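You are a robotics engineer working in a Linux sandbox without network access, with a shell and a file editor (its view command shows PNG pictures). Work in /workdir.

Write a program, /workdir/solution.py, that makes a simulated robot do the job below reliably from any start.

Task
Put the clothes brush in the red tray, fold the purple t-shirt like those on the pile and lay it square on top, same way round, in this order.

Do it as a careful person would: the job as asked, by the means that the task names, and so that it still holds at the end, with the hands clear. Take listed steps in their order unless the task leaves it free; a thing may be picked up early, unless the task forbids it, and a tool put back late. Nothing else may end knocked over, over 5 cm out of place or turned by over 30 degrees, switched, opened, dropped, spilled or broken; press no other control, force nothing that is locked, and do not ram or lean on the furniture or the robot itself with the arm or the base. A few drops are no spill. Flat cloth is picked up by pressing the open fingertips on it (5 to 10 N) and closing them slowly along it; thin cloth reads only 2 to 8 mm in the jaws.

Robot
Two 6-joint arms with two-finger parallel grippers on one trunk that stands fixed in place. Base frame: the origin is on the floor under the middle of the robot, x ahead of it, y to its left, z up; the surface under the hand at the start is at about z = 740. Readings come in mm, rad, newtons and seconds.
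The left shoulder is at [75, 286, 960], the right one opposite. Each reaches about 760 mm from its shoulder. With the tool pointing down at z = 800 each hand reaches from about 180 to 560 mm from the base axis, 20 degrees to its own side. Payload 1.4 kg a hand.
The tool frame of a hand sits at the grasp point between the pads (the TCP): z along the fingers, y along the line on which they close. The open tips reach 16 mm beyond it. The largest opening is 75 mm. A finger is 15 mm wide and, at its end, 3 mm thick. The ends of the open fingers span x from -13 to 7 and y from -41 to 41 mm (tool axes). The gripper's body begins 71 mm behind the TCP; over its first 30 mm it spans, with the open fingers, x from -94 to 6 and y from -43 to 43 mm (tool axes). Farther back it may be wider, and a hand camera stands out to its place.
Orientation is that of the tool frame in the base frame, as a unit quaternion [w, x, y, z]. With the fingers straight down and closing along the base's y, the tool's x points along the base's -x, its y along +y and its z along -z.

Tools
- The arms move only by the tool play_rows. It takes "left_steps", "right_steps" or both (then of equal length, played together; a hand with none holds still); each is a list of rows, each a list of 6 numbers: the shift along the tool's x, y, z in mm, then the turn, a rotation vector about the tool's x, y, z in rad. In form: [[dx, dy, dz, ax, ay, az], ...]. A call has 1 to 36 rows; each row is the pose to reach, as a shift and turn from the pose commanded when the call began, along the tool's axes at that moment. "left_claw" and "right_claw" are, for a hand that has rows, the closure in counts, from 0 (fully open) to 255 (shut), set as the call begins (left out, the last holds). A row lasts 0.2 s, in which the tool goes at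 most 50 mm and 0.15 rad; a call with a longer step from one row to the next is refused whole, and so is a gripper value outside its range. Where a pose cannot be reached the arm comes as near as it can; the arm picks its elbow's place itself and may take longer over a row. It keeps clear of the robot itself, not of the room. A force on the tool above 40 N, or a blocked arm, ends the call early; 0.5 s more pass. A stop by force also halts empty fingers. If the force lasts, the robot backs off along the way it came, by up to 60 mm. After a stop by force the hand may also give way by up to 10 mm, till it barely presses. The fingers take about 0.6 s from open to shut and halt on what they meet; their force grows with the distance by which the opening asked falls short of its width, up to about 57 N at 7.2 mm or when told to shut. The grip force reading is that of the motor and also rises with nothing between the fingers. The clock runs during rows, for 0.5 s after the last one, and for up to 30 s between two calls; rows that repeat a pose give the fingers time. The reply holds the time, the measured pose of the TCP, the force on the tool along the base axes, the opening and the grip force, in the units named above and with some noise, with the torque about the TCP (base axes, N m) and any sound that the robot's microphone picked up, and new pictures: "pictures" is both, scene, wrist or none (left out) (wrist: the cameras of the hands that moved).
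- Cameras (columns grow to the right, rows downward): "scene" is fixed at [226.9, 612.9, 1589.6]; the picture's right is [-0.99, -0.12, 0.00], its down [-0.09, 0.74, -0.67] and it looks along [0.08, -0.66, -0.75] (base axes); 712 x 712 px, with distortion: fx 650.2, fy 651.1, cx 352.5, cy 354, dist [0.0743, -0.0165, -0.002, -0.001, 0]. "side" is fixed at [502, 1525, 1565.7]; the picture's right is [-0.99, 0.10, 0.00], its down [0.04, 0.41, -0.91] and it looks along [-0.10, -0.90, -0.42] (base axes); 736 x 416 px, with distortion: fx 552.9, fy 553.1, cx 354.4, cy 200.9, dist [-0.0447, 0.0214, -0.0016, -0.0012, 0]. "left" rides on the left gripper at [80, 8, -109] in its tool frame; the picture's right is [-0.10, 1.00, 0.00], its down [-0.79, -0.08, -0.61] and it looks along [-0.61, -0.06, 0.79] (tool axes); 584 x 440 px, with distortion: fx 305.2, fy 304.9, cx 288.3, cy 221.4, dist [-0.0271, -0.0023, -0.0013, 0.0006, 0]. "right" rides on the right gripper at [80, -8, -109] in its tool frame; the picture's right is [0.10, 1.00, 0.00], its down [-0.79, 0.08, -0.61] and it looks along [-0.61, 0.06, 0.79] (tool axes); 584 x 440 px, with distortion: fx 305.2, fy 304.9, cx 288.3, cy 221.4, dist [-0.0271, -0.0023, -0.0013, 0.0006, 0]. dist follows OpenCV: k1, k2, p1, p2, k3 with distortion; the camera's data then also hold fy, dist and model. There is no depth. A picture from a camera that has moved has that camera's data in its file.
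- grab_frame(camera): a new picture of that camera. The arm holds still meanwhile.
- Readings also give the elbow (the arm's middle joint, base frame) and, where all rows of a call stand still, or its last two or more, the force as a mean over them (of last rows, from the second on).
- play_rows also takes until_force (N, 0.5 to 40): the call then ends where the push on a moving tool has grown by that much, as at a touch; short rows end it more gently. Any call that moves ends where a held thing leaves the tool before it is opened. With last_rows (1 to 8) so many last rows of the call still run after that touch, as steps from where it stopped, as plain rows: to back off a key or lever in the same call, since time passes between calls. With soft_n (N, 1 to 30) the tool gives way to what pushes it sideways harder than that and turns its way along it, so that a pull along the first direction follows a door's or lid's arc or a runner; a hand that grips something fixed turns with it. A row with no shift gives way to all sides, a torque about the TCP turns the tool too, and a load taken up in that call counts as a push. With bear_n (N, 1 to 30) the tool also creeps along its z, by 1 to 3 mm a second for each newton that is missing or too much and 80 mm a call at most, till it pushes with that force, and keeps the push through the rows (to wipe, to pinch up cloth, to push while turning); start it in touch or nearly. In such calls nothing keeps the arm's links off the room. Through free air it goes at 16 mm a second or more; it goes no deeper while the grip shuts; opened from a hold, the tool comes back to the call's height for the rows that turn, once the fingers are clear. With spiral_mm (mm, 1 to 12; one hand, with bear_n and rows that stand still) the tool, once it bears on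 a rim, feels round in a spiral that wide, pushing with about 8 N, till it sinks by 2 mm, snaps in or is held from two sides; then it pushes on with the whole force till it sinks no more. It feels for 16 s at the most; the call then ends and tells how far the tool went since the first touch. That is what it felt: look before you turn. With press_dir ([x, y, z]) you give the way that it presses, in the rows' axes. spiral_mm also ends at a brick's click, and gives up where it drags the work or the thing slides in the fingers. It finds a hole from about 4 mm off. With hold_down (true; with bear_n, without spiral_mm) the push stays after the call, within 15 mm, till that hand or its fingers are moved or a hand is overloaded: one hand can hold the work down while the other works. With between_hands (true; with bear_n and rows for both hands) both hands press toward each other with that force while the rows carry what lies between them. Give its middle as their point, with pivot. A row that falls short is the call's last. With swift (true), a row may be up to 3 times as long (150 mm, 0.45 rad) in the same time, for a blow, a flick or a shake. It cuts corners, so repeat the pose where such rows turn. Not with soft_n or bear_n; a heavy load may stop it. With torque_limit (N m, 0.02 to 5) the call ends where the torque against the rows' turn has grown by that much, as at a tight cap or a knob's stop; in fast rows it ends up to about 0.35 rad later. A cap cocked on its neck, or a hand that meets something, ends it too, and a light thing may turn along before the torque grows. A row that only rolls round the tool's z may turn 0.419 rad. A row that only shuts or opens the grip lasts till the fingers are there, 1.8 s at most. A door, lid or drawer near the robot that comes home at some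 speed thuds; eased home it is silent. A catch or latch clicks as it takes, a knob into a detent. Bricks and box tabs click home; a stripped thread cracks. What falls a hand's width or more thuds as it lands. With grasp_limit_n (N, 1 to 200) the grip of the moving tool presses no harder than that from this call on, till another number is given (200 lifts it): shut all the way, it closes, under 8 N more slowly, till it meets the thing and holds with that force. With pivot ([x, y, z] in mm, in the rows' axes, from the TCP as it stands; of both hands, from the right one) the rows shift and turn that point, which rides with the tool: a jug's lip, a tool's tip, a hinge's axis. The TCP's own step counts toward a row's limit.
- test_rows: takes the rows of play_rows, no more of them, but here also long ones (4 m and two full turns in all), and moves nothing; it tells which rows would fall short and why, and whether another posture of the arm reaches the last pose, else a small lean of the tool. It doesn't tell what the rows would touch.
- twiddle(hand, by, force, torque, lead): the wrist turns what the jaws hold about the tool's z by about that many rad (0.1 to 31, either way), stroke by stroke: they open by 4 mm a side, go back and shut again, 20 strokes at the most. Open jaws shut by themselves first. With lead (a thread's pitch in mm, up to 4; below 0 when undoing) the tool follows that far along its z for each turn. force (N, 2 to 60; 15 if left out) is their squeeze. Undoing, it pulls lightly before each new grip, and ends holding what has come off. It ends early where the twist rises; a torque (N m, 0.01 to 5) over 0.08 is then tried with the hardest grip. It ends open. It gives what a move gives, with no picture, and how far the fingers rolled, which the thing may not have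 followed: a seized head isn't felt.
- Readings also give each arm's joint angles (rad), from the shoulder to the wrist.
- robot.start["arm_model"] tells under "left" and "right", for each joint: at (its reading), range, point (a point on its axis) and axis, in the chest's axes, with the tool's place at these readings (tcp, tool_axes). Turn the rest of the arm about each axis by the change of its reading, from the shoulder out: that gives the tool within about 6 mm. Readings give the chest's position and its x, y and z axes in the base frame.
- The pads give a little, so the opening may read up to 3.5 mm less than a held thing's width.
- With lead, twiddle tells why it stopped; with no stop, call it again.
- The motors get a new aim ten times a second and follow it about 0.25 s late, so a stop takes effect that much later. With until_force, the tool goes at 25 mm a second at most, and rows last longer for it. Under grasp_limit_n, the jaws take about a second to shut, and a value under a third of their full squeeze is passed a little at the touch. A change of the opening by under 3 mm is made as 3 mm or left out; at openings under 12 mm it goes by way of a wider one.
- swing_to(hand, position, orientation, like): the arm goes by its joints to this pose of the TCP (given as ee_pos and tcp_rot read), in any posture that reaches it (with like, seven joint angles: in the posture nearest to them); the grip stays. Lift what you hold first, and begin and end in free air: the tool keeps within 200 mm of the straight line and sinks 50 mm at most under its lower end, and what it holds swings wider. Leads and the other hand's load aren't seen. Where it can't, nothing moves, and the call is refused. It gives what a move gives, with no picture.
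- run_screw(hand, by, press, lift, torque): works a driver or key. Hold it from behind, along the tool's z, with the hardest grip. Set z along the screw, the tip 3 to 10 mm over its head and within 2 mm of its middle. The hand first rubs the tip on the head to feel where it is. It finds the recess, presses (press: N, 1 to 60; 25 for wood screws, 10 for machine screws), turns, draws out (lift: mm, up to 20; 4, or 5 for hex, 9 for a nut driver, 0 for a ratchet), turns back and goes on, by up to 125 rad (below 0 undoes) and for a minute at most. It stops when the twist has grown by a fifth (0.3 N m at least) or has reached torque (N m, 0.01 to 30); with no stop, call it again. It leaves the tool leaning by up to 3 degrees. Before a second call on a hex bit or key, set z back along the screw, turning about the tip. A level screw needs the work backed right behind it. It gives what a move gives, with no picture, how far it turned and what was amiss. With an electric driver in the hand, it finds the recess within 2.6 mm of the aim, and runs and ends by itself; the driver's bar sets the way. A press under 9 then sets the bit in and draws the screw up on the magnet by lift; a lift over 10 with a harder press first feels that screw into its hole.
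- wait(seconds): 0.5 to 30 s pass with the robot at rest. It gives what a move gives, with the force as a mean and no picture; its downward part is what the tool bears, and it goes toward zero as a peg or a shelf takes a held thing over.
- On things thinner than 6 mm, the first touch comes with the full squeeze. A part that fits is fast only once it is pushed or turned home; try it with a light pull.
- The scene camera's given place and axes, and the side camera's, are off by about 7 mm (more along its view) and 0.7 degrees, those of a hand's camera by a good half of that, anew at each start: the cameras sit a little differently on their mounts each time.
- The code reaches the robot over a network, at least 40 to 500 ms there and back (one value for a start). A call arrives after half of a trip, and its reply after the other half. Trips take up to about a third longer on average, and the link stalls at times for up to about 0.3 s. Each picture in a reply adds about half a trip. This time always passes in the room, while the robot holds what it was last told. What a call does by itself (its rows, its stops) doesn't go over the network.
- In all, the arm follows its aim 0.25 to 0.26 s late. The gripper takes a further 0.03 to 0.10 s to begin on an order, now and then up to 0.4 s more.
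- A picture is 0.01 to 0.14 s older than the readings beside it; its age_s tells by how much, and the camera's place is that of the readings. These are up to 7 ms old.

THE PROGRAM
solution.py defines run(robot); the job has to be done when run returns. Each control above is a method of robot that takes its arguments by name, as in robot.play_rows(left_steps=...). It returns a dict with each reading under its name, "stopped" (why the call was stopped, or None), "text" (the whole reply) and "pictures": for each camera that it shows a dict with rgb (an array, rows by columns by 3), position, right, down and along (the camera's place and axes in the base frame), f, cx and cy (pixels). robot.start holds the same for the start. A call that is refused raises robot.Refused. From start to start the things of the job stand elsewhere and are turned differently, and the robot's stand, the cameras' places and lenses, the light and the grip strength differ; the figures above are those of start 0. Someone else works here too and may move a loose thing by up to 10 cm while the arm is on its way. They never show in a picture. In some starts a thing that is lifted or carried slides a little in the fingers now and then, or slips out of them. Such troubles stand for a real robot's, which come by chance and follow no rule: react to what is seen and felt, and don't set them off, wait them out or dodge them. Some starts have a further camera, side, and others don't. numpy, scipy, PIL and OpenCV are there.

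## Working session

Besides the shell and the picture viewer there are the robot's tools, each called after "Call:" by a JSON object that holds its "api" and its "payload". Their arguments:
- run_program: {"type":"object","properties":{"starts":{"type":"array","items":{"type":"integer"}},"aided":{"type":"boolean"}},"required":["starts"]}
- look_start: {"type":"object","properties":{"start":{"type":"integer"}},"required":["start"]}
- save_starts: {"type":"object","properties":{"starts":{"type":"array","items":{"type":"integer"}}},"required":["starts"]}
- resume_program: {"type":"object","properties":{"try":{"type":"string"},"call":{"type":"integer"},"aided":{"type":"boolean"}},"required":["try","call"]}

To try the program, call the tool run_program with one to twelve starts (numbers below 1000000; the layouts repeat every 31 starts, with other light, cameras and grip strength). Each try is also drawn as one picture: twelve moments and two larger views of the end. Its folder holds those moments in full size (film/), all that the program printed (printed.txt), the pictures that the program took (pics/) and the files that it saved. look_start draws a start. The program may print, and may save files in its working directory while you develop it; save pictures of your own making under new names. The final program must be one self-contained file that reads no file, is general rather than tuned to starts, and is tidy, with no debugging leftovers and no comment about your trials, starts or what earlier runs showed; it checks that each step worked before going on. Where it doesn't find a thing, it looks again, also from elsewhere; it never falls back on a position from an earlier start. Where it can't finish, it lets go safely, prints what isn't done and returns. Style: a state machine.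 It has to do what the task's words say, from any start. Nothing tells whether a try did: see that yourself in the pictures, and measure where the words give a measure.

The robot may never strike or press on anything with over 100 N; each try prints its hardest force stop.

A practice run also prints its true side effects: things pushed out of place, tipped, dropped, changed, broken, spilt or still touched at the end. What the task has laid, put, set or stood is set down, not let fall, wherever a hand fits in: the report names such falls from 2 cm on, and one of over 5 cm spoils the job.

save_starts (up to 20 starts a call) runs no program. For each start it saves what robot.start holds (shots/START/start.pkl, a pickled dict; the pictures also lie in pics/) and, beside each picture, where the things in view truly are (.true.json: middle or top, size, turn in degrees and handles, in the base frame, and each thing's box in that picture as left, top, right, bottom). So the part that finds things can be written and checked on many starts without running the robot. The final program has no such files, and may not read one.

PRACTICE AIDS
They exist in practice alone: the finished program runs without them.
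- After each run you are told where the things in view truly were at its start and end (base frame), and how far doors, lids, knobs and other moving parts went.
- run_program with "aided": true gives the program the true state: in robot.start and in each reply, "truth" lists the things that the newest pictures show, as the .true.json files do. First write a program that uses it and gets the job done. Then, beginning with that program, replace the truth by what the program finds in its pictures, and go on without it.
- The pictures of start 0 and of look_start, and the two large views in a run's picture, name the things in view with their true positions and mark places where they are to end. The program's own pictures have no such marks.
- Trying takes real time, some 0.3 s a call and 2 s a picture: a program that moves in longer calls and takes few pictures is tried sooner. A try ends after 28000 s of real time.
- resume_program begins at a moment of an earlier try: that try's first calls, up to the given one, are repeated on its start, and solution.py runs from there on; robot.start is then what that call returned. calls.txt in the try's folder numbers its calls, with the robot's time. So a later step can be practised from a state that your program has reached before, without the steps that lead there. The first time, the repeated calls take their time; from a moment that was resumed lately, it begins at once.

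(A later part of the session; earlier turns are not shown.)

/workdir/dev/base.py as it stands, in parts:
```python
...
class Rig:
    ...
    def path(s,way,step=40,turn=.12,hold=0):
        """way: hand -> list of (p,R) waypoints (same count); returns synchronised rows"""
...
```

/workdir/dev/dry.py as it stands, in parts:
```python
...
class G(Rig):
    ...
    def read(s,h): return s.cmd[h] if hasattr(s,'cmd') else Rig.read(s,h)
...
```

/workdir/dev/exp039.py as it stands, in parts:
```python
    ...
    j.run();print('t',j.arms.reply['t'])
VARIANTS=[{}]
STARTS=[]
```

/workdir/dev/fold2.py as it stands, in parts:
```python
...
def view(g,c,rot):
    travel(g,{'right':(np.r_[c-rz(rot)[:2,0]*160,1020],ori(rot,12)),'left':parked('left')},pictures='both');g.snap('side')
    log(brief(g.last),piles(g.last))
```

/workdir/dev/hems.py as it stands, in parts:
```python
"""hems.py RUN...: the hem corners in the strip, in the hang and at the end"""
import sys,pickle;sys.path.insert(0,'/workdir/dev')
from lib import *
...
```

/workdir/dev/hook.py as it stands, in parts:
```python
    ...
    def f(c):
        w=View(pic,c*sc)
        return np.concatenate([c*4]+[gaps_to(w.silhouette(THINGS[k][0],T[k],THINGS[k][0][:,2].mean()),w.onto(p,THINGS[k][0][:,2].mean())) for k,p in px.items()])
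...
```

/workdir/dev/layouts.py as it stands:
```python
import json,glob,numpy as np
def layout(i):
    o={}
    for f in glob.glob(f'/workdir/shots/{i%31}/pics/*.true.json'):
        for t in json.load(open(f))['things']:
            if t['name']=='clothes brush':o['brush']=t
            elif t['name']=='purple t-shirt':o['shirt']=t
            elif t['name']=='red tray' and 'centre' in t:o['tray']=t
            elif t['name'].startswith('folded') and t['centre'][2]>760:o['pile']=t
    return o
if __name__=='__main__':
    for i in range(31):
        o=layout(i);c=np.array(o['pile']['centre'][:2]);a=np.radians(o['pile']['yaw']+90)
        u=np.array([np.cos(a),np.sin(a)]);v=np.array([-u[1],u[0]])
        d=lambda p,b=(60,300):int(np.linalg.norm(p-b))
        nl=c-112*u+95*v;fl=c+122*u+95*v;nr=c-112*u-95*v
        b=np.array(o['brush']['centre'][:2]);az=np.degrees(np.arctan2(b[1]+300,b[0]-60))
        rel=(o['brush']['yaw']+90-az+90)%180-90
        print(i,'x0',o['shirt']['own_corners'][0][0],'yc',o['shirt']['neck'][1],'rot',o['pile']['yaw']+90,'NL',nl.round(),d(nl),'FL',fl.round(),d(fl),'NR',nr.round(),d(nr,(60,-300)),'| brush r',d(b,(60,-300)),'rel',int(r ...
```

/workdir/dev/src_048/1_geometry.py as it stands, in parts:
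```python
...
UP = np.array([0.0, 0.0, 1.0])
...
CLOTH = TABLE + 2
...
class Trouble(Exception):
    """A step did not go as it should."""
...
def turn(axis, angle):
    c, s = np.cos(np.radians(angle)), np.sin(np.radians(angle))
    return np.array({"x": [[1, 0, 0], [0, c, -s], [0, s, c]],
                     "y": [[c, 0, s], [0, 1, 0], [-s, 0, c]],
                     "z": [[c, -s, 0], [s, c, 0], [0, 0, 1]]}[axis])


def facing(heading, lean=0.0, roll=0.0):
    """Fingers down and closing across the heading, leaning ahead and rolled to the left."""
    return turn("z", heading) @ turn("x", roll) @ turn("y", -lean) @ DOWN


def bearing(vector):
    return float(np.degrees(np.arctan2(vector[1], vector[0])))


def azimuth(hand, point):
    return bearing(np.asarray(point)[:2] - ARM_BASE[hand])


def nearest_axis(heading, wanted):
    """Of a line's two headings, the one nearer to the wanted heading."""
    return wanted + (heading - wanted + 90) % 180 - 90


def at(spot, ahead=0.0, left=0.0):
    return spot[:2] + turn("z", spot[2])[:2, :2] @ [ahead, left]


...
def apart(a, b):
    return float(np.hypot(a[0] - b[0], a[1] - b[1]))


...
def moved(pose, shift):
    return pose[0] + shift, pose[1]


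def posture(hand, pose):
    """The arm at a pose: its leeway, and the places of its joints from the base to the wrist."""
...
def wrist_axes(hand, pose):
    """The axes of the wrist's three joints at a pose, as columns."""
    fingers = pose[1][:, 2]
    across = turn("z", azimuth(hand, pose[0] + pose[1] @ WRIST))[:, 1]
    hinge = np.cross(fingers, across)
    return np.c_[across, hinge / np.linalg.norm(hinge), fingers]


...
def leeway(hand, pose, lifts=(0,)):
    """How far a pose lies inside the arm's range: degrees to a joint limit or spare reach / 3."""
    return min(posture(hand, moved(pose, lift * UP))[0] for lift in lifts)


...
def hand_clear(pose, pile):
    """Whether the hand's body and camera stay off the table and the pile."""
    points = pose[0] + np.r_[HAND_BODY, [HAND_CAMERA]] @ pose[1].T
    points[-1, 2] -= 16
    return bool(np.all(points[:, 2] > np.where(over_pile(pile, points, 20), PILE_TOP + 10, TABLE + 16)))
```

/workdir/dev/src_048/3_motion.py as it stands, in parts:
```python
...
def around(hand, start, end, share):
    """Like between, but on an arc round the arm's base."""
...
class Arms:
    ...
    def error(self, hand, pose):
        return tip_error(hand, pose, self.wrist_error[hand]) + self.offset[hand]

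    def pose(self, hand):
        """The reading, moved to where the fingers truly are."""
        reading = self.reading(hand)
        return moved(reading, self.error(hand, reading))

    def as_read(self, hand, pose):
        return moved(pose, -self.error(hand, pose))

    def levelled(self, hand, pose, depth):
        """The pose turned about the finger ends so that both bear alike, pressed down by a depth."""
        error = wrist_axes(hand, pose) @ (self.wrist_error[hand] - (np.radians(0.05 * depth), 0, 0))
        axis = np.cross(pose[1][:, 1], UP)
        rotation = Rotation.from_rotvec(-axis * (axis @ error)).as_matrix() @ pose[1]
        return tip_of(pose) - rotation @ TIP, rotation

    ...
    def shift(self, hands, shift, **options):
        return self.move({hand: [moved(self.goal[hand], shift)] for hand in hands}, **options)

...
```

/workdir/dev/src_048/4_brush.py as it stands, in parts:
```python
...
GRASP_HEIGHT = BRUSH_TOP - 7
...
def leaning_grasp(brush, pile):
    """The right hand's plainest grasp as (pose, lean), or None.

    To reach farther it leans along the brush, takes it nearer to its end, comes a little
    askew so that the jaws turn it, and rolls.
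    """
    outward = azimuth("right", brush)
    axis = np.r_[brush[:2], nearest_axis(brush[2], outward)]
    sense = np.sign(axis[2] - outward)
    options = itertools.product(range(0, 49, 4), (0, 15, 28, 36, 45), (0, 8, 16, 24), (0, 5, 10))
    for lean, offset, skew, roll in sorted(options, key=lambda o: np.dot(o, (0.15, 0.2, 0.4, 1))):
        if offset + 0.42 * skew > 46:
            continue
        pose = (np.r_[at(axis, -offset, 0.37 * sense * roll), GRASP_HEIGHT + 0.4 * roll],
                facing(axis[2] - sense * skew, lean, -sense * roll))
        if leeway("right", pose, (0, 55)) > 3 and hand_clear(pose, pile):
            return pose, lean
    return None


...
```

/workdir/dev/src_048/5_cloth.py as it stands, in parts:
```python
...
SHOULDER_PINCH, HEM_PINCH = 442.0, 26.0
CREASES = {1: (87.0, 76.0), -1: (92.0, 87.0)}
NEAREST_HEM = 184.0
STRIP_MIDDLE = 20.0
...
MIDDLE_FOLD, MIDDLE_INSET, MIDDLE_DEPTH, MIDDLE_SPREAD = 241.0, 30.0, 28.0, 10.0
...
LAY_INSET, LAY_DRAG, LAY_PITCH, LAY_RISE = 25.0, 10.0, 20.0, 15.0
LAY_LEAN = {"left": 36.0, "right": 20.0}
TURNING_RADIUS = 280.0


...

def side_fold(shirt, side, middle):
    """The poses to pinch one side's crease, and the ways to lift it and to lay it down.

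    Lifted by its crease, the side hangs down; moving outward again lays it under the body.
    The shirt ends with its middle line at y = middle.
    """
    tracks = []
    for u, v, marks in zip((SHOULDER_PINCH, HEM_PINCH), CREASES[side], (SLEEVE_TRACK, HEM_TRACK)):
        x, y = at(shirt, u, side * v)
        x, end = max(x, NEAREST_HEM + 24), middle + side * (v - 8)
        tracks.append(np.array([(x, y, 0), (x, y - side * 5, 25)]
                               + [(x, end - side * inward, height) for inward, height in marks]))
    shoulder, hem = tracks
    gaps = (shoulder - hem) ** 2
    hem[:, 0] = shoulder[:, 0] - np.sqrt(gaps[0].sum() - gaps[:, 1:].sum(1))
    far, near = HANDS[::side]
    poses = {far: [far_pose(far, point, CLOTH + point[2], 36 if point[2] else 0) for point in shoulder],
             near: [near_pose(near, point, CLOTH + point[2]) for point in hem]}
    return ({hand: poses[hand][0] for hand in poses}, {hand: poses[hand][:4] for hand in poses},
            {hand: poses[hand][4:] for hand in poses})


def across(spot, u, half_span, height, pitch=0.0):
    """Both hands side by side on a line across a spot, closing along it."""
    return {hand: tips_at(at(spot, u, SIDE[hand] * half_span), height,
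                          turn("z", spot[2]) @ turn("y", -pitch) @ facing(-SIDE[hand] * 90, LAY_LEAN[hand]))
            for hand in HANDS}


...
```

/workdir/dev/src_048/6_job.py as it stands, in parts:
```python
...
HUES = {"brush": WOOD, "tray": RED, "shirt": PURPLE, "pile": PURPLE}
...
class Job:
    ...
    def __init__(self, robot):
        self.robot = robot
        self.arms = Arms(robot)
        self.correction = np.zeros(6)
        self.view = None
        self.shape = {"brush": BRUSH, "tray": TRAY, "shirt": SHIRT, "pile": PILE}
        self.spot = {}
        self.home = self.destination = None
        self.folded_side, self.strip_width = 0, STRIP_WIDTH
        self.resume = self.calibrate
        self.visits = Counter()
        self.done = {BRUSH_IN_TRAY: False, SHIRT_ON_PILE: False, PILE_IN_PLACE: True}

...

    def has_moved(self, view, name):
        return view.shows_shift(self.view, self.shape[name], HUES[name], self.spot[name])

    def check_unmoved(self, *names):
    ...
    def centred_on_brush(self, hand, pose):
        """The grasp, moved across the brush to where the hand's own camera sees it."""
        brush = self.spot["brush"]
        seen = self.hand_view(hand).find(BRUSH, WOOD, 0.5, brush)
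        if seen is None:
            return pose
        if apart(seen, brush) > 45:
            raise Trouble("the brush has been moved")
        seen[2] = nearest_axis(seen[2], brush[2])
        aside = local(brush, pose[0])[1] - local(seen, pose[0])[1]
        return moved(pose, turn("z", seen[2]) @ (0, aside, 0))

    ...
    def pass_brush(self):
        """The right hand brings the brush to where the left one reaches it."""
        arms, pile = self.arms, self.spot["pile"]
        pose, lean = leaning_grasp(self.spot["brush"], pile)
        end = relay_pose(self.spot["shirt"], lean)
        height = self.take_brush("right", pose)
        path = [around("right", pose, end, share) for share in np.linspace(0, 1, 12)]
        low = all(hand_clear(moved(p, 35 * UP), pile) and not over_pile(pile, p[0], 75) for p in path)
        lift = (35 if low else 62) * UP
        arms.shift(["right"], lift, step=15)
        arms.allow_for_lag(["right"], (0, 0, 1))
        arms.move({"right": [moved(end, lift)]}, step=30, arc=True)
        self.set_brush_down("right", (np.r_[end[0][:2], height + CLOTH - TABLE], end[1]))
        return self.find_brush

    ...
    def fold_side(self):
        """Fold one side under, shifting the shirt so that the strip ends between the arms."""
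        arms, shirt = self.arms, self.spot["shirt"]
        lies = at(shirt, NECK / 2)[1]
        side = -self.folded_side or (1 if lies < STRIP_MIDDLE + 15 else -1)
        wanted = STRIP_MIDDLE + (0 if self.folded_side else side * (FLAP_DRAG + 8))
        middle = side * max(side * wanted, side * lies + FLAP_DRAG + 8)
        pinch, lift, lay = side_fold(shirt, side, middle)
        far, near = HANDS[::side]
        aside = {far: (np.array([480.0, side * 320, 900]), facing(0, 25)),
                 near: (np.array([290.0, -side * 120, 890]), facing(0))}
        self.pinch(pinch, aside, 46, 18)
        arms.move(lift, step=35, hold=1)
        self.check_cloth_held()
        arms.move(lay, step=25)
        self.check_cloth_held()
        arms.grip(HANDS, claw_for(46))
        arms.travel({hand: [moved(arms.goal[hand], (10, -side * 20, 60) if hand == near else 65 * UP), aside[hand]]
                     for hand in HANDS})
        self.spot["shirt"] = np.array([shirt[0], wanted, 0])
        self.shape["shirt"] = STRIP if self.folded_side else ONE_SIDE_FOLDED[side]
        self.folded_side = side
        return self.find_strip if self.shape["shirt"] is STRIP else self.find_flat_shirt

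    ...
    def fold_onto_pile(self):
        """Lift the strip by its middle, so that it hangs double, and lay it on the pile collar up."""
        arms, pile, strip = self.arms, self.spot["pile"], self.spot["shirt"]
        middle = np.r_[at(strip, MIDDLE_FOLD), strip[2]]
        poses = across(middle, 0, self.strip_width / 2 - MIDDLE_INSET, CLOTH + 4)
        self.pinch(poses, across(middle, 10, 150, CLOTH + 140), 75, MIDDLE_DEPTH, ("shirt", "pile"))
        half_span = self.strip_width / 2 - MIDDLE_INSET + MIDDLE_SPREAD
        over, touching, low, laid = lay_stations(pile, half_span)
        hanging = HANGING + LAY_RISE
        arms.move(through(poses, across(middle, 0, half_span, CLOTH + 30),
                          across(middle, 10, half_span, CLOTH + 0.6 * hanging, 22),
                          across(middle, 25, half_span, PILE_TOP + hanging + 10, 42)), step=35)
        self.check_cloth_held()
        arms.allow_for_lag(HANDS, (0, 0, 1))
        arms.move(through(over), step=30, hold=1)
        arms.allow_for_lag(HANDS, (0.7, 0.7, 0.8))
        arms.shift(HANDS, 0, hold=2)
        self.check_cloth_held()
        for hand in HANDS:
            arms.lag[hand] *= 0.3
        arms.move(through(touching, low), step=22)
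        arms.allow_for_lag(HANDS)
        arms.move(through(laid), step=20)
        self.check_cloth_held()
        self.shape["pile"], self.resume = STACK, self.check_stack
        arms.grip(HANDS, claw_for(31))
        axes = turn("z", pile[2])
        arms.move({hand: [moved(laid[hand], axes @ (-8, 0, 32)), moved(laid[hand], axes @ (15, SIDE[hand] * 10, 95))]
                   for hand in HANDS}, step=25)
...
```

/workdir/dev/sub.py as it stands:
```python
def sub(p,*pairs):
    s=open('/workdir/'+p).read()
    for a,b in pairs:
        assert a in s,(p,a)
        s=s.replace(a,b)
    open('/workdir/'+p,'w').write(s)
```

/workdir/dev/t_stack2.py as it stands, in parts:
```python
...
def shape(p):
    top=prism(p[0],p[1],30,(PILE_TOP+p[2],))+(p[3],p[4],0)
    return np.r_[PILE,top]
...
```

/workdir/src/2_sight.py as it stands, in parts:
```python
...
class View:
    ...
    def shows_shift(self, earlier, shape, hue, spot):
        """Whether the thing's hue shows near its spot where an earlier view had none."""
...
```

```bash
cd /workdir; cat > /tmp/e1.py <<'E'
import sys;sys.path.insert(0,'/workdir/dev')
from sub import sub
sub('src/6_job.py',
('''        self.spot = {}
''','''        self.spot, self.doubted = {}, {}
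'''),
('''    def has_moved(self, view, name):
        return view.shows_shift(self.view, self.shape[name], HUES[name], self.spot[name])
''','''    def believes_alarm(self, name):
        """False if the thing seemed moved before, and a clear look found it in the same spot."""
        doubted, self.doubted[name] = self.doubted.get(name), self.spot[name]
        return doubted is None or apart(doubted, self.spot[name]) > 12

    def has_moved(self, view, name):
        return view.shows_shift(self.view, self.shape[name], HUES[name], self.spot[name]) and self.believes_alarm(name)
'''),
('''        if seen is None:
            return pose
        if apart(seen, brush) > 45:
            raise Trouble("the brush has been moved")
''','''        if seen is not None and apart(seen, brush) > 45 and self.believes_alarm("brush"):
            raise Trouble("the brush has been moved")
        if seen is None or apart(seen, brush) > 45:
            return pose
'''),
('''        arms.shift(["right"], lift, step=15)
''','''        arms.shift(["right"], turn("z", azimuth("right", pose[0])) @ (-0.4 * lift[2], 0, lift[2]), step=15)
'''))
sub('src/4_brush.py',
('''    options = itertools.product(range(0, 49, 4), (0, 15, 28, 36, 45), (0, 8, 16, 24), (0, 5, 10))
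    for lean, offset, skew, roll in sorted(options, key=lambda o: np.dot(o, (0.15, 0.2, 0.4, 1))):
        if offset + 0.42 * skew > 46:
            continue
        pose = (np.r_[at(axis, -offset, 0.37 * sense * roll), GRASP_HEIGHT + 0.4 * roll],
                facing(axis[2] - sense * skew, lean, -sense * roll))
        if leeway("right", pose, (0, 55)) > 3 and hand_clear(pose, pile):
            return pose, lean
    return None
''','''    best, least = None, np.inf
    for lean, offset, skew, roll in itertools.product(range(0, 49, 4), (0, 15, 28, 36, 45), (0, 8, 16, 24), (0, 5, 10)):
        cost = 0.15 * lean + 0.2 * offset + 0.4 * skew + roll
        if cost >= least or offset + 0.42 * skew > 46:
            continue
        pose = (np.r_[at(axis, -offset, 0.37 * sense * roll), GRASP_HEIGHT + 0.4 * roll],
                facing(axis[2] - sense * skew, lean, -sense * roll))
        room = leeway("right", pose, (0, 55))
        cost += max(0, 8 - room)
        if cost < least and room > 3 and hand_clear(pose, pile):
            best, least = (pose, lean), cost
    return best
'''))
E
python3 /tmp/e1.py; cat > /tmp/t.py <<'E'
import sys,time;sys.path.insert(0,'/workdir/dev')
from lib import *
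from layouts import layout
new=leaning_grasp
g={};exec(''.join(open(f).read() for f in sorted(glob.glob('/workdir/dev/src_048/[0-9]_*.py'))),g);old=g['leaning_grasp']
def spare(pose):
    j=posture('right',pose)[1];return 516.2-np.linalg.norm(j[3]-j[1])
for i in range(31):
    o=layout(i);b,p=[np.array([*o[k]['centre'][:2],o[k]['yaw']+90]) for k in('brush','pile')]
    out=[]
    for f in(old,new):
        t=time.time();r=f(b,p);t=time.time()-t
        out.append('none' if r is None else 'lean %2d off %3d skew %3d spare %3d %3d (%.2fs)'%(r[1],apart(r[0][0],b),nearest_axis(bearing(r[0][1][:,1])-90-b[2],0),spare(r[0]),spare(moved(r[0],55*UP)),t))
    print(i,b,*out,sep=' | ')
E
python3 /tmp/t.py; python3 dev/hems.py 046 047 049
```

```text
0 | [ 711. -438.   63.] | none | none
1 | [ 625. -345.  213.] | lean 28 off   0 skew   0 spare  25  18 (0.01s) | lean 32 off   0 skew   0 spare  38  31 (0.06s)
2 | [ 612. -432.   61.] | lean 48 off   0 skew  -8 spare  18  12 (0.03s) | lean 44 off   0 skew -16 spare  33  27 (0.12s)
3 | [ 574. -418.  223.] | lean 16 off   0 skew   0 spare  19  10 (0.01s) | lean 24 off   0 skew   0 spare  37  29 (0.03s)
4 | [ 733. -397.  142.] | lean 48 off  35 skew   0 spare  14  11 (0.10s) | lean 48 off  44 skew   0 spare  21  18 (0.25s)
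5 | [ 711. -269.  -15.] | lean 48 off   0 skew   0 spare  26  23 (0.02s) | lean 48 off   0 skew   0 spare  26  23 (0.17s)
6 | [ 733. -392.   47.] | lean 48 off  15 skew -24 spare  14  10 (0.19s) | lean 48 off  15 skew -24 spare  14  10 (0.18s)
7 | [ 715. -314.  116.] | lean 48 off  15 skew  24 spare  15  11 (0.18s) | lean 48 off   3 skew  24 spare  22  19 (0.16s)
8 | [ 720. -383.   -1.] | lean 48 off   0 skew -16 spare  17  14 (0.05s) | lean 48 off   0 skew -16 spare  17  14 (0.13s)
9 | [ 736. -230.  163.] | lean 48 off  28 skew   0 spare  18  15 (0.04s) | lean 48 off  35 skew   0 spare  25  22 (0.14s)
10 | [ 643. -463.  -32.] | lean 32 off   0 skew   0 spare  15   9 (0.01s) | lean 36 off   0 skew   0 spare  31  25 (0.08s)
11 | [ 647. -310.   -9.] | lean 28 off   0 skew   0 spare  20  13 (0.00s) | lean 32 off   0 skew   0 spare  36  29 (0.07s)
12 | [ 601. -399.  205.] | lean 24 off   0 skew   0 spare  30  22 (0.00s) | lean 24 off   0 skew   0 spare  30  22 (0.04s)
13 | [ 619. -464.  161.] | lean 28 off   0 skew   0 spare  25  18 (0.00s) | lean 32 off   0 skew   0 spare  42  35 (0.06s)
14 | [ 697. -366.  211.] | lean 48 off   0 skew   0 spare  14  11 (0.01s) | lean 48 off   0 skew  -8 spare  26  22 (0.12s)
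15 | [ 651. -395.  165.] | lean 32 off   0 skew   0 spare  25  19 (0.01s) | lean 36 off   0 skew   0 spare  41  35 (0.07s)
16 | [ 710. -321.  -60.] | lean 48 off  15 skew  24 spare  15  11 (0.10s) | lean 48 off  15 skew  24 spare  15  11 (0.15s)
17 | [ 638. -383.  122.] | lean 36 off   0 skew   0 spare  17  10 (0.01s) | lean 44 off   0 skew   0 spare  36  30 (0.08s)
18 | [ 696. -335.  170.] | lean 40 off   0 skew   0 spare  18  13 (0.01s) | lean 44 off   0 skew   0 spare  33  29 (0.10s)
19 | [ 617. -328.   55.] | lean 32 off   0 skew   0 spare  22  14 (0.01s) | lean 36 off   0 skew   0 spare  30  22 (0.05s)
20 | [ 637. -374.  118.] | lean 40 off   0 skew   0 spare  20  13 (0.01s) | lean 44 off   0 skew   0 spare  28  22 (0.08s)
21 | [ 645. -378.  199.] | lean 32 off   0 skew   0 spare  25  17 (0.01s) | lean 36 off   0 skew   0 spare  39  32 (0.07s)
22 | [ 694. -274.  -89.] | none | none
23 | [ 625. -340.  231.] | lean 32 off   0 skew   0 spare  17  10 (0.01s) | lean 40 off   0 skew   0 spare  34  27 (0.06s)
24 | [ 668. -212.  267.] | lean 48 off   1 skew -24 spare  21  16 (0.12s) | lean 48 off   1 skew -24 spare  21  16 (0.15s)
25 | [ 741. -464.  260.] | none | none
26 | [ 693. -445.  122.] | lean 48 off  15 skew   8 spare  14  10 (0.09s) | lean 48 off  15 skew  16 spare  26  22 (0.19s)
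27 | [ 686. -221.  -48.] | lean 48 off   0 skew  16 spare  20  16 (0.05s) | lean 48 off   0 skew  16 spare  20  16 (0.13s)
28 | [ 631. -391.  145.] | lean 28 off   0 skew   0 spare  22  15 (0.00s) | lean 32 off   0 skew   0 spare  37  30 (0.06s)
29 | [ 582. -345.   78.] | lean  0 off   1 skew   0 spare  24  16 (0.01s) | lean 12 off   1 skew   0 spare  33  24 (0.01s)
30 | [ 662. -455.   36.] | lean 36 off  28 skew -16 spare  15   9 (0.08s) | lean 36 off  15 skew   0 spare  22  15 (0.14s)
046 2129      L strip w 156 v    8  -18 du   0   0 | end v   27  -54 u  117  124 z 787 789 | 
046 2130      R strip w 153 v   29   -9 du   2   5 | end v   77  -47 u  105   98 z 790 793 | 
046 2131      L strip w 155 v   12   -3 du  -1  -6 | end v   59  -43 u  104  106 z 788 789 | 
046 2132      R strip w 172 v   14  -14 du  -5   8 | end v   80  -46 u  133   96 z 799 790 | 
046 2133      L strip w 183 v   26  -31 du  -4  -1 | end v   82  -77 u  112  113 z 787 792 | 
046 2134      L strip w 161 v    3   -3 du   1   7 | end v   54  -69 u  109  115 z 788 786 | 
046 2135      R strip w 154 v    0   10 du  -7  10 | end v   38  -14 u  109  105 z 788 786 | 
046 2136      L strip w 155 v   -4    0 du   3   4 | end v   28  -44 u  111  108 z 786 786 | 
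046 2137      L strip w 181 v   25  -19 du  -9  -5 | end v  105  -38 u  104  114 z 786 788 | 
046 2138      L strip w 176 v   15  -11 du  -3  -1 | end v   58  -62 u  102  103 z 786 786 | 
046 2139      L strip w 171 v   22  -13 du  -5   1 | end v   56  -64 u  118  113 z 786 786 | 
046 2140      R strip w 151 v  -18    3 du  -4   1 | end v   56  -11 u  117  105 z 782 786 | 
047 2144      R strip w 146 v   -4    6 du  -9  15 | end v   33  -20 u   90   66 z 786 788 | 
047 2146      R strip w 159 v    1  -12 du  -1   3 | end v   65  -43 u  119   93 z 789 796 | 
047 2147      R strip w 154 v    0    8 du  -6   5 | end v   48  -10 u  110  109 z 788 791 | 
047 2148      R strip w 160 v   12  -17 du -12  15 | end v   76  -35 u  127  106 z 788 788 | 
047 2150      R strip w 161 v    5   -3 du -11   8 | end v   71  -42 u  111  101 z 786 786 | 
047 2151      L strip w 177 v   10  -13 du  -3  -3 | end v   70  -54 u  111  111 z 786 783 | 
047 2152      L strip w 181 v   24  -11 du  -7  -2 | end v   81  -40 u   95  101 z 792 787 | 
047 2153      R strip w 160 v    5    8 du  -3   8 | end v   46  -40 u   98   93 z 786 795 | 
047 2154      R strip w 148 v   -2    1 du  -3   9 | end v   55  -34 u  109   97 z 784 788 | 
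047 2163      R strip w 164 v    5   -9 du  -6   5 | end v   35  -27 u   93  106 z 803 786 | 
047 2164      L strip w 170 v   10  -10 du  -4   0 | end v   64  -41 u  111   97 z 786 798 | 
047 2169      L strip w 165 v   17    1 du  -5   2 | end v   67  -47 u  118  103 z 790 787 | 
049 5003      L strip w 174 v   10   -9 du  -5  -1 | end v  108   -6 u  102   89 z 780 789 | 
049 5008      L strip w 157 v  -10   -6 du  11   1 | end v   32  -54 u  107  114 z 788 786 | 
```

```bash
cd /workdir; cat > /tmp/e2.py <<'E'
import sys;sys.path.insert(0,'/workdir/dev')
from sub import sub
sub('src/6_job.py',
('''        path = [around("right", pose, end, share) for share in np.linspace(0, 1, 12)]
''','''        inward = turn("z", azimuth("right", pose[0])) @ (-16, 0, 0)
        path = [around("right", moved(pose, inward), end, share) for share in np.linspace(0, 1, 12)]
'''),
('''turn("z", azimuth("right", pose[0])) @ (-0.4 * lift[2], 0, lift[2]), step=15)''','''inward + lift, step=15)'''),
('side_fold(shirt, side, middle)','side_fold(shirt, side, middle, CREASES[self.folded_side or side][side])'),
('''        poses = across(middle, 0, self.strip_width / 2 - MIDDLE_INSET, CLOTH + 4)
''','''        poses = arms.untwisted(across(middle, 0, self.strip_width / 2 - MIDDLE_INSET, CLOTH + 4))
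'''),
)
E
python3 - <<'E'
import sys;sys.path.insert(0,'/workdir/dev')
from lib import *
from layouts import layout
for i in range(31):
    o=layout(i);s=o['shirt']['neck'];print(i,round(s[0]-484),round(s[1]),np.round([*o['pile']['centre'][:2],o['pile']['yaw']+90]),end=' | ')
E
echo; python3 dev/t_hemreg.py 041 042 043 044 045 046 047 049 | head -40; python3 dev/t_hemreg2.py
```

```text
0 184 -40 [ 428. -477.   -6.] | 1 184 110 [ 356. -301.  -17.] | 2 184 -40 [ 348. -462.    0.] | 3 184 -40 [ 342. -473.   -2.] | 4 184 -40 [ 336. -460.    0.] | 5 184 110 [ 395. -299.   10.] | 6 184 -40 [ 350. -420.   -9.] | 7 184 60 [ 359. -349.    2.] | 8 234 60 [ 452. -374.   14.] | 9 184 110 [ 341. -323.   10.] | 10 184 10 [ 325. -393.    0.] | 11 234 60 [ 389. -374.   -3.] | 12 184 -40 [ 360. -474.   17.] | 13 184 -40 [ 355. -415.   -9.] | 14 184 60 [ 385. -374.    2.] | 15 234 60 [ 389. -318.    5.] | 16 184 10 [ 336. -396.    5.] | 17 184 10 [ 351. -434.  -10.] | 18 184 10 [ 385. -429.   -2.] | 19 184 60 [ 406. -351.    5.] | 20 234 60 [ 424. -367.    8.] | 21 184 10 [ 323. -406.    3.] | 22 234 60 [ 377. -351.   -3.] | 23 184 10 [ 335. -364.    9.] | 24 234 110 [ 378. -277.   -9.] | 25 184 -40 [ 350. -478.  -26.] | 26 184 -40 [ 324. -458.    4.] | 27 184 110 [ 368. -321.   -2.] | 28 184 10 [ 310. -350.   -1.] | 29 184 10 [ 324. -419.    8.] | 30 184 -90 [ 411. -516.   16.] | 
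38
endL         mean   55.3 sd  22.7 | corr endL  1.00 endR -0.13 mid  0.76 open  0.82 neck -0.02
endR         mean  -39.0 sd  17.5 | corr endL -0.13 endR  1.00 mid  0.54 open -0.67 neck  0.17
mid          mean    8.2 sd  13.4 | corr endL  0.76 endR  0.54 mid  1.00 open  0.26 neck  0.09
open         mean   94.3 sd  30.4 | corr endL  0.82 endR -0.67 mid  0.26 open  1.00 neck -0.12
neck         mean   -1.6 sd  10.3 | corr endL -0.02 endR  0.17 mid  0.09 open -0.12 neck  1.00
sL           mean    5.5 sd  10.1 | corr endL  0.65 endR -0.41 mid  0.28 open  0.72 neck -0.13
sR           mean   -7.2 sd  11.6 | corr endL -0.41 endR  0.64 mid  0.07 open -0.67 neck  0.11
smid         mean   -0.8 sd   5.5 | corr endL  0.17 endR  0.29 mid  0.34 open -0.04 neck -0.00
first        mean    0.2 sd   1.0 | corr endL  0.18 endR -0.32 mid -0.05 open  0.32 neck -0.12
hemedge_mid  mean   -1.7 sd   3.0 | corr endL  0.16 endR  0.14 mid  0.22 open  0.04 neck  0.34
sneck        mean   -0.9 sd   7.1 | corr endL  0.23 endR  0.13 mid  0.28 open  0.10 neck  0.59
w            mean  172.1 sd   5.9 | corr endL  0.41 endR -0.56 mid -0.02 open  0.63 neck  0.02
head         mean    0.2 sd   1.0 | corr endL -0.17 endR -0.14 mid -0.24 open -0.05 neck -0.23
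pilehead     mean    4.7 sd   3.3 | corr endL -0.07 endR  0.13 mid  0.02 open -0.13 neck -0.10
spoterr      mean   -0.7 sd   3.0 | corr endL -0.01 endR  0.38 mid  0.24 open -0.22 neck  0.17
pinch_du     mean    1.1 sd   3.4 | corr endL -0.11 endR -0.04 mid -0.11 open -0.06 neck  0.25
pinch_v      mean   -0.4 sd   1.0 | corr endL -0.23 endR -0.09 mid -0.25 open -0.12 neck  0.17
pinch_span   mean  105.7 sd   6.1 | corr endL  0.35 endR -0.54 mid -0.06 open  0.57 neck  0.01
wL           mean    6.7 sd   0.5 | corr endL  0.03 endR  0.18 mid  0.14 open -0.09 neck  0.19
wR           mean    6.5 sd   0.5 | corr endL  0.37 endR -0.06 mid  0.27 open  0.31 neck -0.24
over_dz      mean    4.4 sd   1.7 | corr endL -0.16 endR  0.20 mid -0.00 open -0.23 neck -0.03
over_du      mean    0.8 sd   2.3 | corr endL  0.30 endR -0.25 mid  0.10 open  0.37 neck -0.19
over_v       mean   -1.4 sd   2.9 | corr endL -0.11 endR  0.43 mid  0.18 open -0.33 neck  0.24
over_span    mean  127.3 sd   6.7 | corr endL  0.55 endR -0.59 mid  0.08 open  0.75 neck  0.05
low_dz       mean    7.5 sd   1.8 | corr endL -0.30 endR  0.14 mid -0.17 open -0.31 neck  0.10
low_du       mean    1.9 sd   2.5 | corr endL  0.24 endR -0.21 mid  0.07 open  0.30 neck  0.08
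low_v        mean   -1.5 sd   3.4 | corr endL -0.01 endR  0.25 mid  0.16 open -0.15 neck  0.09
low_span     mean  123.3 sd   7.0 | corr endL  0.54 endR -0.56 mid  0.09 open  0.73 neck  0.07
laid_dz      mean    5.6 sd   2.5 | corr endL -0.20 endR  0.16 mid -0.06 open -0.24 neck -0.10
laid_du      mean    0.6 sd   2.6 | corr endL  0.00 endR -0.11 mid -0.07 open  0.07 neck -0.40
laid_v       mean   -2.6 sd   4.0 | corr endL  0.11 endR  0.26 mid  0.27 open -0.07 neck  0.15
laid_span    mean  123.9 sd   6.6 | corr endL  0.53 endR -0.61 mid  0.05 open  0.74 neck  0.01
lwe0         mean    0.2 sd   2.3 | corr endL  0.08 endR  0.09 mid  0.12 open  0.01 neck -0.19
lwe1         mean    1.1 sd   1.6 | corr endL -0.21 endR -0.02 mid -0.19 open -0.15 neck  0.07
lwe2         mean    0.1 sd   3.3 | corr endL -0.44 endR -0.24 mid -0.53 open -0.19 neck -0.12
rwe0         mean    0.2 sd   2.7 | corr endL -0.01 endR  0.18 mid  0.11 open -0.11 neck  0.16
rwe1         mean   -1.6 sd   0.8 | corr endL  0.14 endR -0.23 mid -0.03 open  0.24 neck  0.19
rwe2         mean   -0.0 sd   1.9 | corr endL -0.00 endR -0.10 mid -0.06 open  0.05 neck  0.03
left p [[0.38, 0.89, 0.0], [0.92, -0.37, -0.59], [0.0, 0.27, -0.81]]
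left o [[0.79, 0.35, 0.61], [0.61, -0.46, -0.55], [0.0, 0.82, -0.57]]
right p [[-0.56, 0.81, 0.0], [0.83, 0.55, 0.34], [0.0, 0.2, -0.94]]
right o [[0.01, 0.72, 0.64], [1.0, -0.01, 0.39], [0.0, 0.69, -0.66]]
mid sd 13.4 -> 10.6 c 9.26(5.3) smid 0.94(3.0) lwe2 -2.26(-4.3)
mid sd 13.4 -> 10.8 c 3.95(0.9) smid 1.01(3.0) lwe0 1.07(1.3) lwe1 2.05(1.4) lwe2 -2.83(-4.2) rwe0 0.02(0.0) rwe1 -1.87(-0.8) rwe2 0.10(0.1)
mid sd 13.4 -> 10.8 c 3.95(0.9) smid 1.01(3.0) lpx 1.58(1.1) lpy 0.51(0.7) lpz 3.13(2.8) rpx -1.51(-0.8) rpy -1.00(-0.6) rpz -0.47(-0.3)Traceback (most recent call last):
  File "/workdir/dev/t_hemreg2.py", line 19, in <module>
    reg('mid','smid','lwe2',drop=d);reg('mid','smid','lwe0','lwe1','lwe2','rwe0','rwe1','rwe2',drop=d);reg('mid','smid','lpx','lpy','lpz','rpx','rpy','rpz',drop=d)
    ~~~^^^^^^^^^^^^^^^^^^^^^^^^^^^^
  File "/workdir/dev/t_hemreg2.py", line 15, in reg
    if drop is not None:A,Y=np.delete(A,drop,0),np.delete(Y,drop)
                            ~~~~~~~~~^^^^^^^^^^
    raise IndexError(
        f"index {obj} is out of bounds for axis {axis} with "
        f"size {N}")
IndexError: index 48 is out of bounds for axis 0 with size 38
```

```bash
cd /workdir; sed -n '/STATE fold_onto_pile/,/STATE square/p' runs/049_start5003/log.txt | cut -c1-170 | grep -v truth
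```

```text
STATE fold_onto_pile 171.0 cpu 5.5
[66] move<travel<pinch<fold_onto_pile rows=26 t=177.7 real=9 stop=None
    left tip [426.3  78.8 774.5] off [ 2.2 -0.6  6.4] lag [0. 0. 0.] rot [-0.4 -0.4 -0. ] F [0.9, 0.1, 1.1] w 75.0 0.1
    right tip [427.  -30.5 770.3] off [2.9 0.3 3.9] lag [0. 0. 0.] rot [ 0.3 -0.4 -0. ] F [-1.8, -1.6, 1.0] w 74.6 0.1
has_moved ('shirt',) False
has_moved ('pile',) False
[67] move<pinch<fold_onto_pile<g rows=5 t=180.0 real=11 stop=None
    left tip [422.8  81.3 743.9] off [ 7.6 -9.  21.8] lag [0. 0. 0.] rot [-2.9 -0.9 -0.1] F [-1.6, 2.3, 9.8] w 75.0 0.1
    right tip [426.7 -32.3 745.2] off [ 9.5  7.6 24.8] lag [0. 0. 0.] rot [ 1.2 -1.5 -0.2] F [0.8, 0.7, 11.2] w 74.5 0.1
[68] grip<pinch<fold_onto_pile<g rows=1 t=182.9 real=37 stop=None
    left tip [427.6  76.2 744.3] off [ 12.4 -14.1  22.2] lag [0. 0. 0.] rot [-3.8 -2.5 -1. ] F [-3.8, 1.4, 7.6] w 6.0 47.2
    right tip [431.1 -29.4 745.4] off [14.  10.5 25. ] lag [0. 0. 0.] rot [ 2.5 -2.5 -0.1] F [-0.2, -0.1, 10.2] w 7.0 43.8
[69] move<fold_onto_pile<g<<module> rows=11 t=185.9 real=39 stop=None
    left tip [ 443.    89.  1014.9] off [-6.1 -0.4 -6.2] lag [0. 0. 0.] rot [-0.6  1.6 -0.4] F [-0.5, -0.1, -2.2] w 5.9 46.5
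    right tip [ 447.1  -38.5 1012.7] off [-1.9  2.4 -7.1] lag [0. 0. 0.] rot [0.4 1.4 0.7] F [3.7, 3.0, 0.3] w 6.5 41.4
[70] move<fold_onto_pile<g<<module> rows=9 t=188.5 real=27 stop=None
    left tip [ 467.4 -131.2 1014.7] off [-2.2 -1.2  3.8] lag [0.  0.  6.2] rot [-0.3  0.5 -0.9] F [-2.3, 2.4, -1.7] w 5.9 46.9
    right tip [ 481.1 -256.1 1011.5] off [-3.8  3.2  1.8] lag [0.  0.  7.1] rot [ 0.6  1.7 -0. ] F [-1.7, 0.2, -1.4] w 6.5 40.8
[71] move<shift<fold_onto_pile<g rows=3 t=189.8 real=15 stop=None
    left tip [ 468.5 -131.3 1013.8] off [-1.2 -1.3  2.9] lag [1.5 0.8 3.1] rot [-0.4  0.5 -0.9] F [0.5, -0.1, 0.8] w 5.9 46.6
    right tip [ 482.6 -258.3 1009.4] off [-2.3  1.  -0.3] lag [ 2.7 -2.3  5.7] rot [0.7 2.  0.2] F [-0.6, 0.9, -1.3] w 6.5 40.8
[72] move<fold_onto_pile<g<<module> rows=12 t=193.0 real=30 stop=None
    left tip [ 304.7 -157.2  858.4] off [ 5.8 -7.   8.7] lag [0.5 0.3 0.9] rot [-1.5 -0.9 -0.1] F [1.0, -3.9, 0.5] w 5.9 46.1
    right tip [ 314.5 -279.3  851.9] off [0.4 0.2 3.8] lag [ 0.8 -0.7  1.7] rot [0.6 0.2 0.2] F [-0.5, 1.6, -1.5] w 6.5 40.9
[73] move<fold_onto_pile<g<<module> rows=4 t=194.6 real=16 stop=None
    left tip [ 250.2 -159.9  811. ] off [ 1.  -3.8  6.1] lag [-5.4  7.3 -7.7] rot [-2.4 -1.4 -0.3] F [0.6, -0.7, 2.9] w 5.9 46.4
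    right tip [ 267.9 -280.9  804.1] off [3.4 4.5 0.8] lag [ 0.4 -0.9 -2.1] rot [ 0.9 -0.6  0.3] F [1.4, 0.6, 0.8] w 6.5 41.2
[74] grip<fold_onto_pile<g<<module> rows=1 t=195.8 real=11 stop=None
    left tip [ 247.6 -153.9  805.7] off [-1.6  2.1  0.8] lag [-5.4  7.3 -7.7] rot [-1.  -0.5  0.1] F [0.0, -0.5, 0.3] w 31.0 0.1
    right tip [ 266.2 -283.2  802.8] off [ 1.7  2.2 -0.5] lag [ 0.4 -0.9 -2.1] rot [ 0.5 -0.4  0.2] F [-0.6, 1.9, -2.0] w 30.5 0.1
[75] move<fold_onto_pile<g<<module> rows=5 t=197.6 real=13 stop=None
    left tip [ 256.4 -138.1  889.2] off [ -6.5   6.3 -10.6] lag [-5.4  7.3 -7.7] rot [0.3 0.1 0.2] F [-0.6, 0.7, -3.0] w 31.0 0.1
    right tip [ 278.7 -293.7  894.8] off [-1.8 -0.2 -3.5] lag [ 0.4 -0.9 -2.1] rot [0.  0.1 0.1] F [0.1, 1.5, -1.6] w 30.5 0.0
STATE square_shirt 197.6 cpu 5.9
```

```bash
cd /workdir; cat > /tmp/e2.py <<'E'
import sys;sys.path.insert(0,'/workdir/dev')
from sub import sub
sub('src/6_job.py',
('''        path = [around("right", pose, end, share) for share in np.linspace(0, 1, 12)]
''','''        inward = turn("z", azimuth("right", pose[0])) @ (-16, 0, 0)
        path = [around("right", moved(pose, inward), end, share) for share in np.linspace(0, 1, 12)]
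'''),
('''turn("z", azimuth("right", pose[0])) @ (-0.4 * lift[2], 0, lift[2]), step=15)''','''inward + lift, step=15)'''),
('side_fold(shirt, side, middle)','side_fold(shirt, side, middle, CREASES[self.folded_side or side][side])'),
('''            arms.lag[hand] *= 0.3
''','''            arms.lag[hand] = 0.3 * arms.lag[hand] - LAY_TRAIL[hand] * UP
'''))
sub('src/5_cloth.py',
('''CREASES = {1: (87.0, 76.0), -1: (92.0, 87.0)}
''','''# By the side folded first, then by side: the crease's distance from the middle at shoulder and hem.
CREASES = {1: {1: (87.0, 72.0), -1: (92.0, 83.0)},
           -1: {1: (87.0, 76.0), -1: (92.0, 87.0)}}
'''),
('def side_fold(shirt, side, middle):','def side_fold(shirt, side, middle, crease):'),
('CREASES[side], (SLEEVE','crease, (SLEEVE'),
('''LAY_LEAN = {"left": 36.0, "right": 20.0}
''','''LAY_LEAN = {"left": 36.0, "right": 20.0}
LAY_TRAIL = {"left": 4.0, "right": 0.0}
'''))
sub('src/3_motion.py',
('''        """The reading, moved to where the fingers truly are."""
        reading = self.reading(hand)
        return moved(reading, self.error(hand, reading))

    def as_read(self, hand, pose):
        return moved(pose, -self.error(hand, pose))
''','''        """The reading, moved and twisted to where the fingers truly are."""
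        position, rotation = reading = self.reading(hand)
        return position + self.error(hand, reading), rotation @ turn("z", np.degrees(self.wrist_error[hand][2]))

    def as_read(self, hand, pose):
        """The reading that belongs to a true pose; the twist is left out near the end of the arm's range."""
        shifted = moved(pose, -self.error(hand, pose))
        twisted = shifted[0], pose[1] @ turn("z", -np.degrees(self.wrist_error[hand][2]))
        return twisted if leeway(hand, twisted) > min(2, leeway(hand, shifted) - 1) else shifted
'''),
('''        error = wrist_axes(hand, pose) @ (self.wrist_error[hand] - (np.radians(0.05 * depth), 0, 0))
''','''        error = wrist_axes(hand, pose)[:, :2] @ (self.wrist_error[hand][:2] - (np.radians(0.05 * depth), 0))
'''))
E
python3 /tmp/e2.py; python3 - <<'E'
s=open('/workdir/dev/exp039.py').read()
s=s[:s.index('VARIANTS=[')]+'''VARIANTS=[{},{'MIDDLE_SPREAD':6.0}]
STARTS=[5003,2182,2195,2200,2170,2183,5008,2172,2188,2191,5006,2185]
'''
open('/workdir/dev/exp039.py','w').write(s)
print([n%31 for n in [5003,2182,2195,2200,2170,2183,5008,2172,2188,2191,5006,2185]])
E
dev/build.sh exp039; timeout 550 python3 dev/fake.py 2>&1 | grep -v "^t \|Done\.$"
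```

```text
[12, 12, 25, 30, 0, 13, 17, 2, 18, 21, 15, 15]
1427 solution.py
      pass_brush right not clear [ 576. -342.  815.] pile [ 452. -374.   14.]
```

```bash
cd /workdir; cat dev/fake.py | head -70
```

```text
"""fake.py [layouts]: run solution.py against a kinematic stand-in; reports low leeway, guard hits and crashes"""
import sys,os,pickle,traceback,numpy as np
from scipy.spatial.transform import Rotation as Rot
sys.path.insert(0,'/workdir/dev')
from layouts import layout
WE=eval(os.environ.get('WE','[0,0,0]'))
class Refused(Exception):pass
class Fake:
    Refused=Refused
    def __init__(s,i,M):
        s.M=M;s.start=pickle.load(open(f'/workdir/shots/{i%31}/start.pkl','rb'));s.t=0;s.notes=[]
        s.p={h:(np.array(s.start[h+'_ee_pos']),Rot.from_quat(np.roll(s.start[h+'_tcp_rot'],-1)).as_matrix()) for h in('left','right')}
        s.w={h:75 for h in s.p};o=layout(i);n=o['shirt']['neck'];s.held=None;s.pin=0
        s.T=dict(shirt=np.array([n[0]-484,n[1],0.]),**{k:np.array([*o[k]['centre'][:2],o[k]['yaw']+90.]) for k in ('pile','tray','brush')})
    def reply(s):
        r=dict(s.start);r['t']=round(s.t,1);r['text']='';r['stopped']=None
        for h,(p,R) in s.p.items():
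            q=p.copy();q[2]+=max(0,742-(p+16*R[:,2])[2])
            r[h+'_ee_pos']=q;r[h+'_tcp_rot']=np.roll(Rot.from_matrix(R).as_quat(),1);r[h+'_gripper_width']=s.w[h]
        return r
    def grab_frame(s,camera): s.t+=.5;return {**s.reply(),'pictures':{camera:s.start['pictures'].get(camera,s.start['pictures']['scene'])}}
    def test_rows(s,**k): return {'text':'every row is in reach'}
    def wait(s,seconds): s.t+=seconds;return s.reply()
    def swing_to(s,hand,position,orientation,like=None):
        s.p[hand]=(np.array(position),Rot.from_quat(np.roll(orientation,-1)).as_matrix());s.t+=1;return s.reply()
    def play_rows(s,**k):
        import json;json.dumps(k)
        fr=sys._getframe(1);who=[]
        while fr:
            if fr.f_code.co_name not in('<genexpr>','g','_llook','run','_logged','play','move','travel','shift','<module>'):who.append(f'{fr.f_code.co_name}')
            fr=fr.f_back
        who.append('run')
        for h in s.p:
            if h+'_steps' not in k:continue
            rows=k[h+'_steps'];assert 1<=len(rows)<=36;p0,R0=s.p[h];prev=s.p[h];low=(99,);guard=(99,)
            for r in rows:
                q=(p0+R0@r[:3],R0@Rot.from_rotvec(r[3:]).as_matrix())
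                assert np.linalg.norm(q[0]-prev[0])<=50 and Rot.from_matrix(prev[1].T@q[1]).magnitude()<=.15,'step'
                prev=q;low=min(low,(round(s.M['leeway'](h,q),1),*q[0].round()))
                c=q[0]+q[1]@[80,0,-109];guard=min(guard,(round(np.linalg.norm(np.maximum(0,[c[0]-160,c[2]-840,abs(c[1])-420]))),*c.round()))
            if low[0]<2.5:s.notes.append(f'{who[0]} {h} leeway {[float(v) for v in low]}')
            if guard[0]<24:s.notes.append(f'{who[0]} {h} guard {[float(v) for v in guard]}')
            s.p[h]=prev;c=k.get(h+'_claw')
            if s.held and s.held[0]==h:
                d=prev[0]+prev[1]@s.held[1];y=prev[1][:,1];s.T['brush']=np.array([d[0],d[1],np.degrees(np.arctan2(y[1],y[0]))+90])
            if c is not None:
                assert 0<=c<=255;s.w[h]=75-c*75/255
                if s.held and s.held[0]==h and c<255:s.held=None
                if c==255 and len(rows)==1 and prev[0][2]<780:
                    s.w[h]=6
                    if np.hypot(*(prev[0][:2]-s.T['brush'][:2]))<50:s.w[h]=43;s.held=(h,prev[1].T@(np.r_[s.T['brush'][:2],prev[0][2]]-prev[0]))
            if 'turn_brush' in who and prev[0][2]<790 and abs(prev[0][2]-p0[2])<1:
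                b=s.T['brush'];o=s.M['azimuth']('right',b);a=s.M['nearest_axis'](b[2],o+15);b[2]=a-38*np.sign(a-o);b[:2]+=(prev[0]-p0)[:2]*.4
            if 'draw_shirt' in who:s.T['shirt'][0]=188
            if 'push_pile' not in who and not all(s.M['hand_clear']((q[0]+[0,0,max(0,745-(q[0]+16*q[1][:,2])[2])],q[1]),s.T['pile']) for q in [(p0+R0@r[:3],R0@Rot.from_rotvec(r[3:]).as_matrix()) for r in rows]):s.notes.append(f'{who[0]} {h} not clear {(prev[0]+prev[1]@[80,0,-109]).round()} pile {s.T["pile"].round()}')
            for r in rows:
                q=(p0+R0@r[:3],R0@Rot.from_rotvec(r[3:]).as_matrix());c=q[0]+q[1]@[80,0,-109];c[2]+=max(0,745-(q[0]+16*q[1][:,2])[2])
                if c[2]<768+28 and np.all(abs(s.M['local'](s.T['tray'],c))<(95+20,55+20)):s.notes.append(f'{who[0]} {h} camera at tray')
        s.t+=.2*len(rows)+.8;return s.reply()
for i in map(int,sys.argv[1:] or range(31)):
    d=f'/tmp/fake/x_start{i}';os.makedirs(d,exist_ok=True);os.chdir(d)
    M={'__name__':'sol'};exec(compile(open('/workdir/solution.py').read(),'solution.py','exec'),M);r=Fake(i,M)
    init=M['Job'].__init__
    def init2(self,robot,init=init):init(self,robot);r.job=self
    M['Job'].__init__=init2
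    def find(self,shape,hue,need,hint=None,M=M,r=r):
        self.share=1
        for k in ('brush','tray','shirt'):
            if shape is M[k.upper()]:return r.T[k].copy()
        if shape is M['PILE'] and hint is None:return r.T['pile'].copy()
```

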